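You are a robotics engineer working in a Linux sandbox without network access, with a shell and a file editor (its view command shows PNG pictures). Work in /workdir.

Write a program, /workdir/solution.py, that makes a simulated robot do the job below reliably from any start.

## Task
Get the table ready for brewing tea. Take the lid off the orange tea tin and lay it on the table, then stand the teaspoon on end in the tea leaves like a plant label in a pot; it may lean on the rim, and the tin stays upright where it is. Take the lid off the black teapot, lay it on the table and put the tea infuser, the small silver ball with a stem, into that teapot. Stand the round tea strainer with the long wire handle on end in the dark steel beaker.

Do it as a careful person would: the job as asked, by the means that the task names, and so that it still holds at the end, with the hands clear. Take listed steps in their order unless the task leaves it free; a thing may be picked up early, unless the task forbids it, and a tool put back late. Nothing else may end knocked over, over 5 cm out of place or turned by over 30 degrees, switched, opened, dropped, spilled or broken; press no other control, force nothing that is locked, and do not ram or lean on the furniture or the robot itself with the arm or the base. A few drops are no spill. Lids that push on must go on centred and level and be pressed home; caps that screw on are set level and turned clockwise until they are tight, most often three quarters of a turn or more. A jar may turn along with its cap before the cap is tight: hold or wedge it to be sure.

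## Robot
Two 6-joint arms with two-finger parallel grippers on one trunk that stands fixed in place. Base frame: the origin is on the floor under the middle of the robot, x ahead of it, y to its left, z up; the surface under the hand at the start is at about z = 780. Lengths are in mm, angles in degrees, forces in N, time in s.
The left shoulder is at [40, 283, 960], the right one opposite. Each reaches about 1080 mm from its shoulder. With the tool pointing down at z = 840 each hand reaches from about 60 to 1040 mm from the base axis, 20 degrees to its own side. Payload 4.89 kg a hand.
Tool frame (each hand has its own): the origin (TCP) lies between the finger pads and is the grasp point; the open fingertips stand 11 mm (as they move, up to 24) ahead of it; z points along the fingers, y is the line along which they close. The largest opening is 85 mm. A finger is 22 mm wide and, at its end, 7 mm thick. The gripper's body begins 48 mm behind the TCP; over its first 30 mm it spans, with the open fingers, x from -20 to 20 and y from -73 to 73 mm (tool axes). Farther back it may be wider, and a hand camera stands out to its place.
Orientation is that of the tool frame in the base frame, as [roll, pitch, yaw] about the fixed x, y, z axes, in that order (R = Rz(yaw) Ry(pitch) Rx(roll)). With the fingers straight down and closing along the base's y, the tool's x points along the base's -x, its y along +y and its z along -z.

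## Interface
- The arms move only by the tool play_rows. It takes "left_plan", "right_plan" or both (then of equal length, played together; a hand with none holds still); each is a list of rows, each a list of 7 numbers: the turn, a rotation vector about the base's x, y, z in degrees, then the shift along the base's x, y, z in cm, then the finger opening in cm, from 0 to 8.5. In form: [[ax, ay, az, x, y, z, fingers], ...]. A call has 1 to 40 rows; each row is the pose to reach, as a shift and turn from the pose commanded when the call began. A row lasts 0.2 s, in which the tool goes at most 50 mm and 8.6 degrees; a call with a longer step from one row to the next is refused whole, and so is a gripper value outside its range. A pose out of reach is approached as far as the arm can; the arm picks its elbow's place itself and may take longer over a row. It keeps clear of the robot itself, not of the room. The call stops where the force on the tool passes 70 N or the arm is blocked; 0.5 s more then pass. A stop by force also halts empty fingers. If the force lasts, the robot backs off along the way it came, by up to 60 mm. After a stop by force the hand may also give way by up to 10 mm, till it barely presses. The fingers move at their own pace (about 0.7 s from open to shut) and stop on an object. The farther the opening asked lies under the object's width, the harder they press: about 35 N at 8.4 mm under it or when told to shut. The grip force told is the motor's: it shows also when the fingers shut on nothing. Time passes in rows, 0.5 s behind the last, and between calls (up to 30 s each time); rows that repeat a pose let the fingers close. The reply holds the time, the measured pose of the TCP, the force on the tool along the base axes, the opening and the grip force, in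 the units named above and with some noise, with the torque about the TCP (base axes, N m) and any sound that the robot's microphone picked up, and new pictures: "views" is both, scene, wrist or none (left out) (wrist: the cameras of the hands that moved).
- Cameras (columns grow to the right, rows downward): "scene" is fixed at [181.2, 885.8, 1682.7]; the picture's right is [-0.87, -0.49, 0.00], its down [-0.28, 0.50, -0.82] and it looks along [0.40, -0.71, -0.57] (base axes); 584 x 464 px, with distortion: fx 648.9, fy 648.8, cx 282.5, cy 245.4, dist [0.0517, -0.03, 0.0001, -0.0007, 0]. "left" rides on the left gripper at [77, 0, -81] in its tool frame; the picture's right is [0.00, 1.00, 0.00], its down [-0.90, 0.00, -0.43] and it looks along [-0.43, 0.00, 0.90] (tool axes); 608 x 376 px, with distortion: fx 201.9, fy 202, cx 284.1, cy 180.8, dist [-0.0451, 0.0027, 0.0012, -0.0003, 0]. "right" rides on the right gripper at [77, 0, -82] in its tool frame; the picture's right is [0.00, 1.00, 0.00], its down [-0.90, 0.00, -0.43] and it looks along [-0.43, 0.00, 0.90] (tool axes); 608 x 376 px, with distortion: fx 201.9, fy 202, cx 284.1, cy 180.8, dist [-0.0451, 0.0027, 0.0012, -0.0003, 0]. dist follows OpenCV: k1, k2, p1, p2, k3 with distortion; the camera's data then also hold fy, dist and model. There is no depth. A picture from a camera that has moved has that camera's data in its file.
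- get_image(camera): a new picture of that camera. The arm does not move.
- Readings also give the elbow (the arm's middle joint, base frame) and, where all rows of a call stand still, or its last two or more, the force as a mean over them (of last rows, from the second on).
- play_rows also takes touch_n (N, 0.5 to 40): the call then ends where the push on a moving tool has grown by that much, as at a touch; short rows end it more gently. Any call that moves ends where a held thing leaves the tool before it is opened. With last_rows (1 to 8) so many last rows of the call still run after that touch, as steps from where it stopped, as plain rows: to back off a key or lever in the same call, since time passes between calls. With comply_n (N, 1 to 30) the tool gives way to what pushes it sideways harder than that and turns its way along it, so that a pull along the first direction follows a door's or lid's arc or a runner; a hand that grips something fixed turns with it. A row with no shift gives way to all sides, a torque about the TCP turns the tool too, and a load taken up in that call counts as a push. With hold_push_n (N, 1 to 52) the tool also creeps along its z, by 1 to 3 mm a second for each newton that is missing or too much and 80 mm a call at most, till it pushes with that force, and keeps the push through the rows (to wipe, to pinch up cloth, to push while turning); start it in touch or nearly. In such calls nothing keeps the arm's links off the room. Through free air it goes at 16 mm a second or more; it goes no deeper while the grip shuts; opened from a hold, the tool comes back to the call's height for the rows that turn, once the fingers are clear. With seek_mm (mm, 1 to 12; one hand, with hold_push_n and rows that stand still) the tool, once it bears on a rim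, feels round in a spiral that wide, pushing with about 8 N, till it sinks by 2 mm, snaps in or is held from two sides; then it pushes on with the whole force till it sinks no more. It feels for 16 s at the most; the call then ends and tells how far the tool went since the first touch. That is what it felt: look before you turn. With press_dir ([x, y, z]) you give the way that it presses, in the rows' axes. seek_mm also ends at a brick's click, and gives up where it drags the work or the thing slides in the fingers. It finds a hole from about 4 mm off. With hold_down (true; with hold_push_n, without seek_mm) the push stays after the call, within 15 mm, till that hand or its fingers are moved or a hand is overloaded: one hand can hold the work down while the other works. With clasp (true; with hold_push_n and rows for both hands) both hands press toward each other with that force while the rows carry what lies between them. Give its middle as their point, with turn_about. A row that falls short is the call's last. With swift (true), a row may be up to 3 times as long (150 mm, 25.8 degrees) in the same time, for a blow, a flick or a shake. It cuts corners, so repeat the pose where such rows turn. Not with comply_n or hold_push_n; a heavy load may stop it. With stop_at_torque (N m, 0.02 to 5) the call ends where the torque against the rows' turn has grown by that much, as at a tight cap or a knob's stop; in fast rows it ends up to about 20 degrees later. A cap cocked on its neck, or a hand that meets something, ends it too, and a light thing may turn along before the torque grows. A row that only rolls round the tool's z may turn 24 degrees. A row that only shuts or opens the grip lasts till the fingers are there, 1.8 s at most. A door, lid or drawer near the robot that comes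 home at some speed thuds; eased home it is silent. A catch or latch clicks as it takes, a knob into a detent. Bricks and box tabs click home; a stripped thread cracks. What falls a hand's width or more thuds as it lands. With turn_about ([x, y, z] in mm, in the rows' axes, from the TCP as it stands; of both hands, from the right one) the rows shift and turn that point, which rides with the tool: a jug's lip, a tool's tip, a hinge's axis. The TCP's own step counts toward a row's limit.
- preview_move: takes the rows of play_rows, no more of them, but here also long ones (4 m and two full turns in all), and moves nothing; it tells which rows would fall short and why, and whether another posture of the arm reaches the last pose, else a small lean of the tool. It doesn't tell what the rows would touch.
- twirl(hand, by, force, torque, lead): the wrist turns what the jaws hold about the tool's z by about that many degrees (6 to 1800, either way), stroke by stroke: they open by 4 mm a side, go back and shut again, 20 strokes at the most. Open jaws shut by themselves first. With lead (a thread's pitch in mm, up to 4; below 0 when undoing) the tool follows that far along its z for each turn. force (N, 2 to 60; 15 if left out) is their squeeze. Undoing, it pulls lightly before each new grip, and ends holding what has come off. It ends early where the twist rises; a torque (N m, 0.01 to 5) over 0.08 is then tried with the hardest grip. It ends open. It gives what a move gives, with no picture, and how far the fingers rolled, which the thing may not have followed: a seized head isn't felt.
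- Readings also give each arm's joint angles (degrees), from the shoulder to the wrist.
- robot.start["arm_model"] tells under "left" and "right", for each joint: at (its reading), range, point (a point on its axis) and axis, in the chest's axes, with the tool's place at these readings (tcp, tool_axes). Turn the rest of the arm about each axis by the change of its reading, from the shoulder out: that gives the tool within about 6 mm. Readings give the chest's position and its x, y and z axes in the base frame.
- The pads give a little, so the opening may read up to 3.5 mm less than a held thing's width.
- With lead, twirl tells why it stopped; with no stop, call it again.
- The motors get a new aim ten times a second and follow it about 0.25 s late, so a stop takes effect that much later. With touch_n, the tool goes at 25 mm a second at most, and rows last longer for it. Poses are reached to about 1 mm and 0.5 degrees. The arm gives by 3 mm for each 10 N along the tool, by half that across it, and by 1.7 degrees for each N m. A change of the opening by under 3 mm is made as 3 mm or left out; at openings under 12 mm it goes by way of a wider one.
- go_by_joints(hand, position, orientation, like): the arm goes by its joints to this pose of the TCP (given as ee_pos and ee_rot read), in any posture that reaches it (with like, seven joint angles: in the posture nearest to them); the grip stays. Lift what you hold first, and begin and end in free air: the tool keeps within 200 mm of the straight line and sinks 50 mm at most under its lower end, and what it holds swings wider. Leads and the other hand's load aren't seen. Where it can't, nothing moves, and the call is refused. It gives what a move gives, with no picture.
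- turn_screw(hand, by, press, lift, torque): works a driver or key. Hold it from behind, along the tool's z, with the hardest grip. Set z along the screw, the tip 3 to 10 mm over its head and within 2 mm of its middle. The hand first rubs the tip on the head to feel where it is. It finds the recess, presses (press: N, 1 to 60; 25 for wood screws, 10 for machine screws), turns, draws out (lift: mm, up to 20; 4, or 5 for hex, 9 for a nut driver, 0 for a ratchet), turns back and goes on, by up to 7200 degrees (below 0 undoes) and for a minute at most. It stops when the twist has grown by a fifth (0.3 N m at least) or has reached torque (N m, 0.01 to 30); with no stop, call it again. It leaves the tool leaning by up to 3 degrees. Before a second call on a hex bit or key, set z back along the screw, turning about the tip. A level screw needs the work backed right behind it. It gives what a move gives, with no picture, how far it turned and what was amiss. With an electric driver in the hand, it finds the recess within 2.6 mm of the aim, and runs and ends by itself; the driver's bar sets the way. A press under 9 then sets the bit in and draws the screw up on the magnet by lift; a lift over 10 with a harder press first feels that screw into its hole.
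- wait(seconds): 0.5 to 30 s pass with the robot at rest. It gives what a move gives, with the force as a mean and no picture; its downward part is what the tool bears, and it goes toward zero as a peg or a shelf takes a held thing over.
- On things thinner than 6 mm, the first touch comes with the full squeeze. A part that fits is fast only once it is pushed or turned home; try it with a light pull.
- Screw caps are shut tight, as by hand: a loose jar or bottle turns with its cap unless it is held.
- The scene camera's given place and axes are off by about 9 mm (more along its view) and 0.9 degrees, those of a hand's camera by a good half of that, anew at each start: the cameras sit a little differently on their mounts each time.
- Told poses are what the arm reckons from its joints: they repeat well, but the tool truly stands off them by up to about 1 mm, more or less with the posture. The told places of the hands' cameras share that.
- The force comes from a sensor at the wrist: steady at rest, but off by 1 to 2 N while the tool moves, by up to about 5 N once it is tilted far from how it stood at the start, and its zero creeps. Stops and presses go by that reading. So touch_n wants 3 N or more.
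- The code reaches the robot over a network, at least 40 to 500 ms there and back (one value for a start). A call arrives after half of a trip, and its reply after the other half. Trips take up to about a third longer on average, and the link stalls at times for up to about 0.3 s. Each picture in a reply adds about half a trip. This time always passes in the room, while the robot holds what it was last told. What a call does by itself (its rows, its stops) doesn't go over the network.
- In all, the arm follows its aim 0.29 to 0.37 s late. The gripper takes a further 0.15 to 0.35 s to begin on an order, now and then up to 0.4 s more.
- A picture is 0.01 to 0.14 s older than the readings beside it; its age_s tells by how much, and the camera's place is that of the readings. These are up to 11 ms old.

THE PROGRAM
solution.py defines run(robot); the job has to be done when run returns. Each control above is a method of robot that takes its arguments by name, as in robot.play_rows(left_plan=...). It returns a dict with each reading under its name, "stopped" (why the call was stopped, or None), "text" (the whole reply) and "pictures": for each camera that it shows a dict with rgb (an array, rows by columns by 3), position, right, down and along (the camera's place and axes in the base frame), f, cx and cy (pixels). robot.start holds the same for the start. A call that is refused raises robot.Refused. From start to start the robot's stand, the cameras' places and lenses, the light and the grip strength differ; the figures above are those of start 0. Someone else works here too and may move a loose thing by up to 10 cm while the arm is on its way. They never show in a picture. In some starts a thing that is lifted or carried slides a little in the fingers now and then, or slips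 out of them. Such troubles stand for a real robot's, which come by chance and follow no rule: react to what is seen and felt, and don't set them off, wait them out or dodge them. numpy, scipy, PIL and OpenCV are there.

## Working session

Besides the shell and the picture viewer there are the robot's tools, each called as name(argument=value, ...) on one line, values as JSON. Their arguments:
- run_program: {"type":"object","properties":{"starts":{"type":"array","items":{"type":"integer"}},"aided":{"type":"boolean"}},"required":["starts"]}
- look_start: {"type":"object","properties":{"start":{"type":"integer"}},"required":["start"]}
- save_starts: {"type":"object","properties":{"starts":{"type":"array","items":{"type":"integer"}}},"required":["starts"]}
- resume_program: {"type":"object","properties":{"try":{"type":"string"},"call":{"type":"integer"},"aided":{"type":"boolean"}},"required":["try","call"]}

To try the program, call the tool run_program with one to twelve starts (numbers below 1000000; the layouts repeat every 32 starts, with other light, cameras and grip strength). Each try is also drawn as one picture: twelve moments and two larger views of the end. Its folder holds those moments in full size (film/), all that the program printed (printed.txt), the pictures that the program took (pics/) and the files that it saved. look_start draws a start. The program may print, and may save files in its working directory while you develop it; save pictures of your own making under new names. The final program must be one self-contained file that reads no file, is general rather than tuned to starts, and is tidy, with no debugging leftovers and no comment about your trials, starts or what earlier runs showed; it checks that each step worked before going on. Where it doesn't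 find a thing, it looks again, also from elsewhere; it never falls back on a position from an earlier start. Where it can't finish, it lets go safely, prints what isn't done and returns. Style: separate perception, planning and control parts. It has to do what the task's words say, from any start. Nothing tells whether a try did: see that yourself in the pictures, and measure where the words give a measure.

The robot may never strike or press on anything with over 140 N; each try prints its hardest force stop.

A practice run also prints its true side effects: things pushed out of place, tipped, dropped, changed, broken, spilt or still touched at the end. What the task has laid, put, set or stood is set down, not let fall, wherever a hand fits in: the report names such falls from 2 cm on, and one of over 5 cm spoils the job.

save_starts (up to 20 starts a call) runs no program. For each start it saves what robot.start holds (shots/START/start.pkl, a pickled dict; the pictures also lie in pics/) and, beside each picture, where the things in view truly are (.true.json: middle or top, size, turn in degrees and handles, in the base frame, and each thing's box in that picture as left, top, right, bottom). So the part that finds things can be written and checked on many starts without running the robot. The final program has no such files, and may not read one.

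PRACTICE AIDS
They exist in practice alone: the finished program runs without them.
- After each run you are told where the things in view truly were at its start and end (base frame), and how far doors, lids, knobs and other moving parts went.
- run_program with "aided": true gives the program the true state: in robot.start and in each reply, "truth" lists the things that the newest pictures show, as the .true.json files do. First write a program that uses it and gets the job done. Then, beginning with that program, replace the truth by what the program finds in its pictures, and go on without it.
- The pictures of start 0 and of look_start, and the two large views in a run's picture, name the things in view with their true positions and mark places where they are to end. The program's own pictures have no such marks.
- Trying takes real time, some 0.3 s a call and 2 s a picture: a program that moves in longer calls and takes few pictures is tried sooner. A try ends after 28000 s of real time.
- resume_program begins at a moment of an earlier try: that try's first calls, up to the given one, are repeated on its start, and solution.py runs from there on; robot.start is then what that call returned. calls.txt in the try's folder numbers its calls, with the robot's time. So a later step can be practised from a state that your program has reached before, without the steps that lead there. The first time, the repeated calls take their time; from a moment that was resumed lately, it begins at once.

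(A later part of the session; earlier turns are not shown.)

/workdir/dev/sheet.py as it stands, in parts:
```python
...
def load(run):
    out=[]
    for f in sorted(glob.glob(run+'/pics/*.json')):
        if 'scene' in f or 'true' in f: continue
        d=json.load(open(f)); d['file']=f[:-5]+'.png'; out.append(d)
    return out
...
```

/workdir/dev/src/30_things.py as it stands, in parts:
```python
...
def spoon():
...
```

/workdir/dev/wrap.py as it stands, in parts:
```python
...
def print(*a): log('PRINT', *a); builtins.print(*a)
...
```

run_program(starts=[310,1425,6783,15002,48119,90210,314159,420333,718281,865400])

```text
start 310: the program ran to its end; ended at 270 s after 135 calls; force stops 0; side effects: none; picture: runs/027_start310/film.png
truly, at the start (base frame, mm): tea strainer middle [580.0, 20.0, 804.0], turned 0.0 degrees; beaker top [750.0, 300.0, 784.0], turned -90.0 degrees; tea tin middle [830.0, 150.0, 836.0], turned -90.0 degrees; teaspoon middle [660.0, 180.0, 787.0], turned 90.0 degrees; teapot lid middle [780.0, -150.0, 896.0], turned -90.0 degrees; slab table guest end top [870.0, 0.0, 780.0], turned -90.0 degrees; tea infuser middle [600.0, -150.0, 835.0], turned -90.0 degrees; steel beaker middle [750.0, 300.0, 833.0], turned -90.0 degrees; lid middle [830.0, 150.0, 887.0], turned -90.0 degrees
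truly, at the end (base frame, mm): tea strainer middle [732.0, 303.0, 869.0], turned 157.0 degrees; beaker top [750.0, 300.0, 784.0], turned -90.0 degrees; tea tin middle [830.0, 149.0, 836.0], turned -90.0 degrees; teaspoon middle [843.0, 141.0, 851.0], turned 156.0 degrees; tea tin top [830.0, 149.0, 784.0], turned -90.0 degrees; teapot lid middle [940.0, -269.0, 798.0], turned -90.0 degrees; slab table guest end top [870.0, 0.0, 780.0], turned -90.0 degrees; tea infuser middle [777.0, -152.0, 842.0], turned -70.0 degrees; guest teapot top [780.0, -150.0, 787.0], turned -90.0 degrees; steel beaker middle [750.0, 300.0, 833.0], turned -90.0 degrees
The table is ready for brewing tea.

start 1425: the program ran to its end; ended at 258 s after 137 calls; force stops 0; side effects: none; picture: runs/027_start1425/film.png
truly, at the start (base frame, mm): tea strainer middle [530.0, 20.0, 804.0], turned 0.0 degrees; beaker top [700.0, 300.0, 784.0], turned -90.0 degrees; tea tin middle [780.0, 150.0, 836.0], turned -90.0 degrees; teaspoon middle [610.0, 180.0, 787.0], turned 90.0 degrees; teapot lid middle [730.0, -150.0, 896.0], turned -90.0 degrees; slab table guest end top [820.0, 0.0, 780.0], turned -90.0 degrees; tea infuser middle [550.0, -150.0, 835.0], turned -90.0 degrees; dark teapot middle [730.0, -147.0, 833.0], turned -90.0 degrees; lid middle [780.0, 150.0, 887.0], turned -90.0 degrees; steel beaker middle [700.0, 300.0, 833.0], turned -90.0 degrees
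truly, at the end (base frame, mm): tea strainer middle [682.0, 304.0, 869.0], turned 172.0 degrees; beaker top [700.0, 300.0, 784.0], turned -90.0 degrees; tea tin middle [780.0, 149.0, 836.0], turned -90.0 degrees; teaspoon middle [792.0, 137.0, 858.0], turned 138.0 degrees; tea tin top [780.0, 149.0, 784.0], turned -90.0 degrees; teapot lid middle [870.0, -50.0, 798.0], turned -90.0 degrees; slab table guest end top [820.0, 0.0, 780.0], turned -90.0 degrees; tea infuser middle [731.0, -149.0, 842.0], turned -68.0 degrees; guest teapot top [730.0, -150.0, 787.0], turned -90.0 degrees; steel beaker middle [700.0, 300.0, 833.0], turned -90.0 degrees
Trouble: the spoon is not where it was.
The table is ready for brewing tea.

start 6783: the program ran to its end; ended at 270 s after 137 calls; force stops 0; side effects: none; picture: runs/027_start6783/film.png
truly, at the start (base frame, mm): tea strainer middle [580.0, 20.0, 804.0], turned 0.0 degrees; beaker top [750.0, 300.0, 784.0], turned -90.0 degrees; tea tin middle [830.0, 150.0, 836.0], turned -90.0 degrees; teaspoon middle [660.0, 180.0, 787.0], turned 90.0 degrees; teapot lid middle [780.0, -150.0, 896.0], turned -90.0 degrees; slab table guest end top [870.0, 0.0, 780.0], turned -90.0 degrees; tea infuser middle [600.0, -150.0, 835.0], turned -90.0 degrees; steel beaker middle [750.0, 300.0, 833.0], turned -90.0 degrees; lid middle [830.0, 150.0, 887.0], turned -90.0 degrees
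truly, at the end (base frame, mm): tea strainer middle [733.0, 302.0, 869.0], turned 169.0 degrees; beaker top [750.0, 300.0, 784.0], turned -90.0 degrees; tea tin middle [830.0, 149.0, 836.0], turned -90.0 degrees; teaspoon middle [846.0, 147.0, 859.0], turned 162.0 degrees; tea tin top [830.0, 149.0, 784.0], turned -90.0 degrees; teapot lid middle [660.0, -270.0, 798.0], turned -94.0 degrees; slab table guest end top [870.0, 0.0, 780.0], turned -90.0 degrees; tea infuser middle [781.0, -151.0, 842.0], turned -69.0 degrees; guest teapot top [780.0, -150.0, 787.0], turned -90.0 degrees; steel beaker middle [750.0, 300.0, 833.0], turned -90.0 degrees
Trouble: the spoon is not where it was.
The table is ready for brewing tea.

start 15002: the program ran to its end; ended at 267 s after 131 calls; force stops 0; side effects: none; picture: runs/027_start15002/film.png
truly, at the start (base frame, mm): tea strainer middle [580.0, 20.0, 804.0], turned 0.0 degrees; beaker top [750.0, 300.0, 784.0], turned -90.0 degrees; tea tin middle [830.0, 150.0, 836.0], turned -90.0 degrees; teaspoon middle [660.0, 180.0, 787.0], turned 90.0 degrees; teapot lid middle [780.0, -150.0, 896.0], turned -90.0 degrees; slab table guest end top [870.0, 0.0, 780.0], turned -90.0 degrees; tea infuser middle [600.0, -150.0, 835.0], turned -90.0 degrees; dark teapot middle [780.0, -147.0, 833.0], turned -90.0 degrees; steel beaker middle [750.0, 300.0, 833.0], turned -90.0 degrees; lid middle [830.0, 150.0, 887.0], turned -90.0 degrees
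truly, at the end (base frame, mm): tea strainer middle [732.0, 304.0, 869.0], turned 168.0 degrees; beaker top [750.0, 300.0, 784.0], turned -90.0 degrees; tea tin middle [830.0, 151.0, 836.0], turned -90.0 degrees; teaspoon middle [843.0, 141.0, 855.0], turned 143.0 degrees; tea tin top [830.0, 151.0, 784.0], turned -90.0 degrees; teapot lid middle [939.0, -249.0, 798.0], turned -90.0 degrees; slab table guest end top [870.0, 0.0, 780.0], turned -90.0 degrees; tea infuser middle [780.0, -149.0, 842.0], turned -70.0 degrees; guest teapot top [780.0, -150.0, 787.0], turned -90.0 degrees; steel beaker middle [750.0, 300.0, 833.0], turned -90.0 degrees
The table is ready for brewing tea.

start 48119: the program ran to its end; ended at 245 s after 131 calls; force stops 0; side effects: none; picture: runs/027_start48119/film.png
truly, at the start (base frame, mm): tea strainer middle [580.0, 20.0, 804.0], turned 0.0 degrees; beaker top [750.0, 300.0, 784.0], turned -90.0 degrees; tea tin middle [830.0, 150.0, 836.0], turned -90.0 degrees; teaspoon middle [660.0, 180.0, 787.0], turned 90.0 degrees; tea tin top [830.0, 150.0, 784.0], turned -90.0 degrees; teapot lid middle [780.0, -150.0, 896.0], turned -90.0 degrees; slab table guest end top [870.0, 0.0, 780.0], turned -90.0 degrees; tea infuser middle [600.0, -150.0, 835.0], turned -90.0 degrees; dark teapot middle [780.0, -147.0, 833.0], turned -90.0 degrees; steel beaker middle [750.0, 300.0, 833.0], turned -90.0 degrees; lid middle [830.0, 150.0, 887.0], turned -90.0 degrees
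truly, at the end (base frame, mm): tea strainer middle [729.0, 303.0, 870.0], turned 166.0 degrees; beaker top [750.0, 300.0, 784.0], turned -90.0 degrees; tea tin middle [830.0, 150.0, 836.0], turned -90.0 degrees; teaspoon middle [843.0, 136.0, 853.0], turned 140.0 degrees; tea tin top [830.0, 150.0, 784.0], turned -90.0 degrees; teapot lid middle [681.0, -329.0, 798.0], turned -90.0 degrees; slab table guest end top [870.0, 0.0, 780.0], turned -90.0 degrees; tea infuser middle [780.0, -149.0, 842.0], turned -69.0 degrees; guest teapot top [780.0, -150.0, 787.0], turned -90.0 degrees; steel beaker middle [750.0, 300.0, 833.0], turned -90.0 degrees
The table is ready for brewing tea.

start 90210: the program ran to its end; ended at 255 s after 135 calls; force stops 0; side effects: none; picture: runs/027_start90210/film.png
truly, at the start (base frame, mm): tea strainer middle [580.0, 20.0, 804.0], turned 0.0 degrees; beaker top [750.0, 300.0, 784.0], turned -90.0 degrees; tea tin middle [830.0, 150.0, 836.0], turned -90.0 degrees; teaspoon middle [660.0, 180.0, 787.0], turned 90.0 degrees; tea tin top [830.0, 150.0, 784.0], turned -90.0 degrees; teapot lid middle [780.0, -150.0, 896.0], turned -90.0 degrees; slab table guest end top [870.0, 0.0, 780.0], turned -90.0 degrees; tea infuser middle [600.0, -150.0, 835.0], turned -90.0 degrees; dark teapot middle [780.0, -147.0, 833.0], turned -90.0 degrees; steel beaker middle [750.0, 300.0, 833.0], turned -90.0 degrees; lid middle [830.0, 150.0, 887.0], turned -90.0 degrees
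truly, at the end (base frame, mm): tea strainer middle [733.0, 303.0, 869.0], turned 170.0 degrees; beaker top [750.0, 300.0, 784.0], turned -90.0 degrees; tea tin middle [830.0, 150.0, 836.0], turned -90.0 degrees; teaspoon middle [844.0, 136.0, 856.0], turned 140.0 degrees; tea tin top [830.0, 150.0, 784.0], turned -90.0 degrees; teapot lid middle [680.0, -331.0, 798.0], turned -90.0 degrees; slab table guest end top [870.0, 0.0, 780.0], turned -90.0 degrees; tea infuser middle [777.0, -150.0, 842.0], turned -69.0 degrees; guest teapot top [780.0, -150.0, 787.0], turned -90.0 degrees; steel beaker middle [750.0, 300.0, 833.0], turned -90.0 degrees
The table is ready for brewing tea.

start 314159: the program ran to its end; ended at 268 s after 138 calls; force stops 0; side effects: none; picture: runs/027_start314159/film.png
truly, at the start (base frame, mm): tea strainer middle [530.0, 20.0, 804.0], turned 0.0 degrees; beaker top [700.0, 300.0, 784.0], turned -90.0 degrees; tea tin middle [780.0, 150.0, 836.0], turned -90.0 degrees; teaspoon middle [610.0, 180.0, 787.0], turned 90.0 degrees; tea tin top [780.0, 150.0, 784.0], turned -90.0 degrees; teapot lid middle [730.0, -150.0, 896.0], turned -90.0 degrees; slab table guest end top [820.0, 0.0, 780.0], turned -90.0 degrees; tea infuser middle [550.0, -150.0, 835.0], turned -90.0 degrees; dark teapot middle [730.0, -147.0, 833.0], turned -90.0 degrees; steel beaker middle [700.0, 300.0, 833.0], turned -90.0 degrees; lid middle [780.0, 150.0, 887.0], turned -90.0 degrees
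truly, at the end (base frame, mm): tea strainer middle [683.0, 303.0, 869.0], turned 168.0 degrees; beaker top [700.0, 300.0, 784.0], turned -90.0 degrees; tea tin middle [780.0, 150.0, 836.0], turned -90.0 degrees; teaspoon middle [792.0, 146.0, 856.0], turned 169.0 degrees; tea tin top [780.0, 150.0, 784.0], turned -90.0 degrees; teapot lid middle [609.0, -270.0, 798.0], turned -90.0 degrees; slab table guest end top [820.0, 0.0, 780.0], turned -90.0 degrees; tea infuser middle [730.0, -148.0, 842.0], turned -95.0 degrees; guest teapot top [730.0, -150.0, 787.0], turned -90.0 degrees; steel beaker middle [700.0, 300.0, 833.0], turned -90.0 degrees
The table is ready for brewing tea.

start 420333: the program ran to its end; ended at 259 s after 131 calls; force stops 0; side effects: none; picture: runs/027_start420333/film.png
truly, at the start (base frame, mm): tea strainer middle [530.0, 20.0, 804.0], turned 0.0 degrees; beaker top [700.0, 300.0, 784.0], turned -90.0 degrees; tea tin middle [780.0, 150.0, 836.0], turned -90.0 degrees; teaspoon middle [610.0, 180.0, 787.0], turned 90.0 degrees; tea tin top [780.0, 150.0, 784.0], turned -90.0 degrees; teapot lid middle [730.0, -150.0, 896.0], turned -90.0 degrees; slab table guest end top [820.0, 0.0, 780.0], turned -90.0 degrees; tea infuser middle [550.0, -150.0, 835.0], turned -90.0 degrees; steel beaker middle [700.0, 300.0, 833.0], turned -90.0 degrees; dark teapot middle [730.0, -147.0, 833.0], turned -90.0 degrees; lid middle [780.0, 150.0, 887.0], turned -90.0 degrees
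truly, at the end (base frame, mm): tea strainer middle [683.0, 304.0, 869.0], turned 167.0 degrees; beaker top [700.0, 300.0, 784.0], turned -90.0 degrees; tea tin middle [780.0, 150.0, 836.0], turned -90.0 degrees; teaspoon middle [794.0, 141.0, 853.0], turned 148.0 degrees; tea tin top [780.0, 150.0, 784.0], turned -90.0 degrees; teapot lid middle [610.0, -269.0, 798.0], turned -90.0 degrees; slab table guest end top [820.0, 0.0, 780.0], turned -90.0 degrees; tea infuser middle [730.0, -151.0, 842.0], turned -99.0 degrees; guest teapot top [730.0, -150.0, 787.0], turned -90.0 degrees; steel beaker middle [700.0, 300.0, 833.0], turned -90.0 degrees
The table is ready for brewing tea.

start 718281: the program ran to its end; ended at 249 s after 136 calls; force stops 0; side effects: none; picture: runs/027_start718281/film.png
truly, at the start (base frame, mm): tea strainer middle [630.0, 20.0, 804.0], turned 0.0 degrees; beaker top [800.0, 300.0, 784.0], turned -90.0 degrees; tea tin middle [880.0, 150.0, 836.0], turned -90.0 degrees; teaspoon middle [710.0, 180.0, 787.0], turned 90.0 degrees; tea tin top [880.0, 150.0, 784.0], turned -90.0 degrees; teapot lid middle [830.0, -150.0, 896.0], turned -90.0 degrees; slab table guest end top [920.0, 0.0, 780.0], turned -90.0 degrees; tea infuser middle [650.0, -150.0, 835.0], turned -90.0 degrees
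truly, at the end (base frame, mm): tea strainer middle [783.0, 301.0, 869.0], turned 172.0 degrees; beaker top [800.0, 300.0, 784.0], turned -90.0 degrees; tea tin middle [880.0, 149.0, 836.0], turned -90.0 degrees; teaspoon middle [895.0, 138.0, 857.0], turned 148.0 degrees; tea tin top [880.0, 149.0, 784.0], turned -90.0 degrees; teapot lid middle [709.0, -290.0, 798.0], turned -90.0 degrees; slab table guest end top [920.0, 0.0, 780.0], turned -90.0 degrees; tea infuser middle [829.0, -150.0, 842.0], turned -70.0 degrees; guest teapot top [830.0, -150.0, 787.0], turned -90.0 degrees
The table is ready for brewing tea.

start 865400: the program ran to its end; ended at 254 s after 133 calls; force stops 0; side effects: none; picture: runs/027_start865400/film.png
truly, at the start (base frame, mm): tea strainer middle [580.0, 20.0, 804.0], turned 0.0 degrees; beaker top [750.0, 300.0, 784.0], turned -90.0 degrees; tea tin middle [830.0, 150.0, 836.0], turned -90.0 degrees; teaspoon middle [660.0, 180.0, 787.0], turned 90.0 degrees; teapot lid middle [780.0, -150.0, 896.0], turned -90.0 degrees; slab table guest end top [870.0, 0.0, 780.0], turned -90.0 degrees; tea infuser middle [600.0, -150.0, 835.0], turned -90.0 degrees; steel beaker middle [750.0, 300.0, 833.0], turned -90.0 degrees; lid middle [830.0, 150.0, 887.0], turned -90.0 degrees; dark teapot middle [780.0, -147.0, 833.0], turned -90.0 degrees
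truly, at the end (base frame, mm): tea strainer middle [731.0, 304.0, 869.0], turned 172.0 degrees; beaker top [750.0, 300.0, 784.0], turned -90.0 degrees; tea tin middle [830.0, 150.0, 836.0], turned -90.0 degrees; teaspoon middle [844.0, 148.0, 853.0], turned 179.0 degrees; tea tin top [830.0, 150.0, 784.0], turned -90.0 degrees; teapot lid middle [660.0, -269.0, 798.0], turned -90.0 degrees; slab table guest end top [870.0, 0.0, 780.0], turned -90.0 degrees; tea infuser middle [780.0, -150.0, 842.0], turned -69.0 degrees; guest teapot top [780.0, -150.0, 787.0], turned -90.0 degrees; steel beaker middle [750.0, 300.0, 833.0], turned -90.0 degrees
The table is ready for brewing tea.
```

```bash
cd /workdir/runs; python - <<'EOF'
import cv2,numpy as np,glob,json
def tcp(d):
    a=np.array(d['along']);dn=np.array(d['down']); z=0.9*a-0.43*dn; x=-0.43*a-0.9*dn; return np.array(d['position'])-77*x+81*z
def lab(im,t): im=(255*(im/255.)**0.7).astype(np.uint8).copy(); cv2.putText(im,t,(4,14),0,0.45,(0,255,255),1); return im
lids=[];spoon=[]
for r in sorted(glob.glob('027_*')):
    F=sorted(glob.glob(r+'/pics/*left.png')); D=[json.load(open(f[:-4]+'.json')) for f in F]
    i=[k for k,d in enumerate(D) if k>10 and np.linalg.norm(tcp(d)[:2]-tcp(D[k-1])[:2])>80][0]
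    lids.append(lab(cv2.imread(F[i])[90:290,184:384],r[9:]+' z%d'%tcp(D[i])[2]))
    if r[9:] in('1425','6783'):
        spoon.append(np.hstack([lab(cv2.resize(cv2.imread(F[k]),(333,206),interpolation=cv2.INTER_AREA),r[9:]+' '+str(tcp(D[k]).round().astype(int))) for k in range(i+1,i+4)]+[np.zeros((206,1,3),np.uint8)]))
    # slides in the fingers show as repeated looks with a load
    high=[k for k,f in enumerate(sorted(glob.glob(r+'/pics/*.json'))) if 'scene' not in f and k>20]
    print(r,len(glob.glob(r+'/pics/*.png')),'pictures')
cv2.imwrite('/workdir/dev/z.png',np.vstack([np.hstack(lids[:5]),np.hstack(lids[5:]),*spoon]))
EOF
```

```text
027_start1425 50 pictures
027_start15002 47 pictures
027_start310 49 pictures
027_start314159 51 pictures
027_start420333 47 pictures
027_start48119 47 pictures
027_start6783 50 pictures
027_start718281 49 pictures
027_start865400 48 pictures
027_start90210 49 pictures
```

View /workdir/dev/z.png

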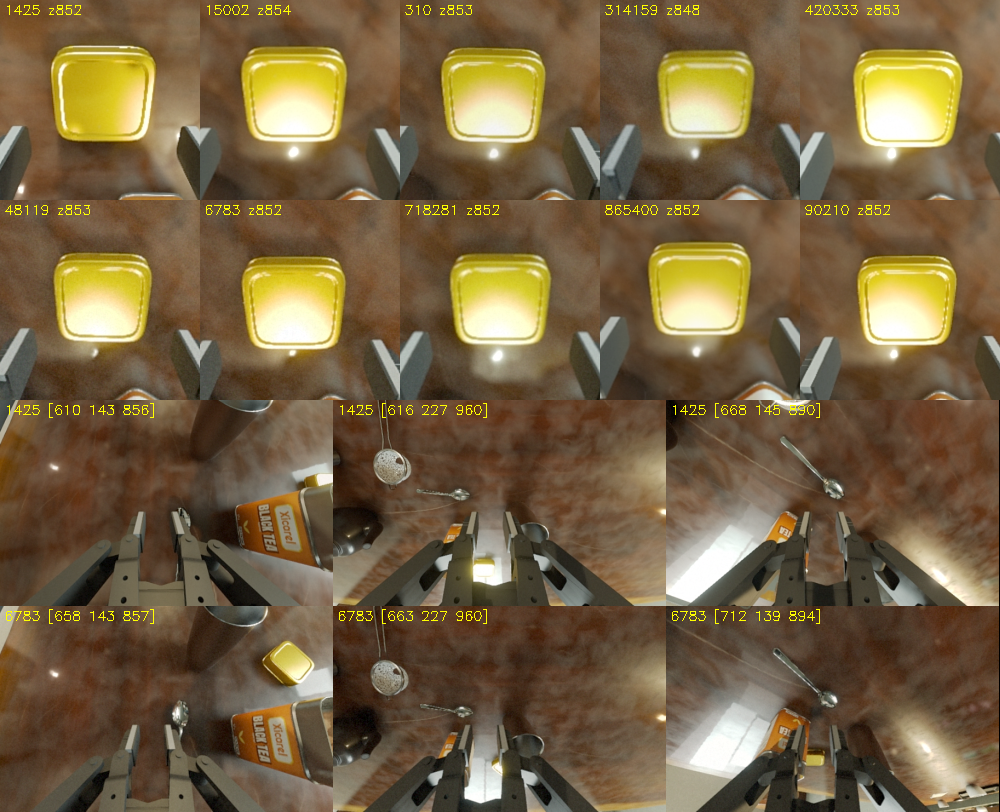

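```bash
cd /workdir/runs; python - <<'EOF'
import numpy as np,glob,json
def tcp(d):
    a=np.array(d['along']);dn=np.array(d['down']); z=0.9*a-0.43*dn; x=-0.43*a-0.9*dn; return np.array(d['position'])-77*x+81*z
for r in ('15002','310','90210','314159','718281','865400','1425','6783'):
    F=[f for f in sorted(glob.glob(f'027_start{r}/pics/*.json')) if 'scene' not in f][20:]
    print(r.ljust(7),' '.join(f.split('_')[-1][0]+'%d'%tcp(json.load(open(f)))[2] for f in F))
EOF
cmp /workdir/solution.py 027_start310/solution.py && echo "solution.py is the version that was tried"; grep -c "" /workdir/solution.py; grep -n -i "open(\|pickle\|truth\|DROPS" /workdir/solution.py
```

```text
15002   l854 l856 l830 l806 l1039 l1039 l984 l943 r974 r949 r925 r887 r937 r911 r887 r1034 r1033 r979 r954 l869 l844 l819 l1074 l1074 l1019 l955
310     l853 l856 l831 l806 l1039 l1039 l984 l942 r976 r949 r926 r888 r938 r911 r887 r1034 r1035 r1039 r1040 r985 r955 l869 l843 l819 l1074 l1074 l1019 l957
90210   l852 l856 l830 l805 l1039 l1039 l984 l944 r976 r949 r926 r887 r937 r911 r887 r1035 r1035 r1039 r1040 r985 r955 l870 l843 l820 l1075 l1075 l1020 l960
314159  l848 l850 l825 l800 l1038 l1037 l1041 l1039 l986 l942 r975 r949 r925 r887 r937 r911 r887 r1035 r1035 r1043 r1042 r988 r968 l864 l838 l814 l1072 l1073 l1018 l955
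718281  l852 l856 l830 l805 l1038 l1038 l984 l945 r975 r949 r925 r888 r937 r911 r888 r1035 r1034 r1040 r1041 r986 r959 l869 l843 l819 l1075 l1074 l1019 l954
865400  l852 l856 l855 l830 l805 l1038 l1040 l984 l943 r975 r949 r926 r887 r938 r912 r887 r1034 r1034 r980 r955 l870 l843 l820 l1073 l1073 l1018 l955
1425    l852 l856 l960 l890 l857 l830 l805 l1033 l1033 l978 l930 r975 r950 r926 r888 r937 r912 r888 r1034 r1035 r980 r955 l870 l844 l819 l1074 l1074 l1019 l956
6783    l852 l856 l959 l894 l857 l831 l806 l1037 l1037 l982 l939 r975 r950 r925 r887 r937 r911 r887 r1034 r1034 r980 r954 l869 l843 l820 l1074 l1074 l1019 l954
solution.py is the version that was tried
1592
672:    def _is_open(self, vessel, views):
680:        forms = forms or [form for form in FORMS[thing] if not self._is_open(form.carrier, views)]
```

```bash
cd /workdir && cmp solution.py dev/final_v3.py && echo "identical to tried build" && python3 -c "import ast;ast.parse(open('solution.py').read());print('parses')" && wc -l solution.py && grep -nE "open\(|pickle|np\.load|imread|truth" solution.py | head
```

```text
identical to tried build
parses
1592 solution.py
672:    def _is_open(self, vessel, views):
680:        forms = forms or [form for form in FORMS[thing] if not self._is_open(form.carrier, views)]
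```

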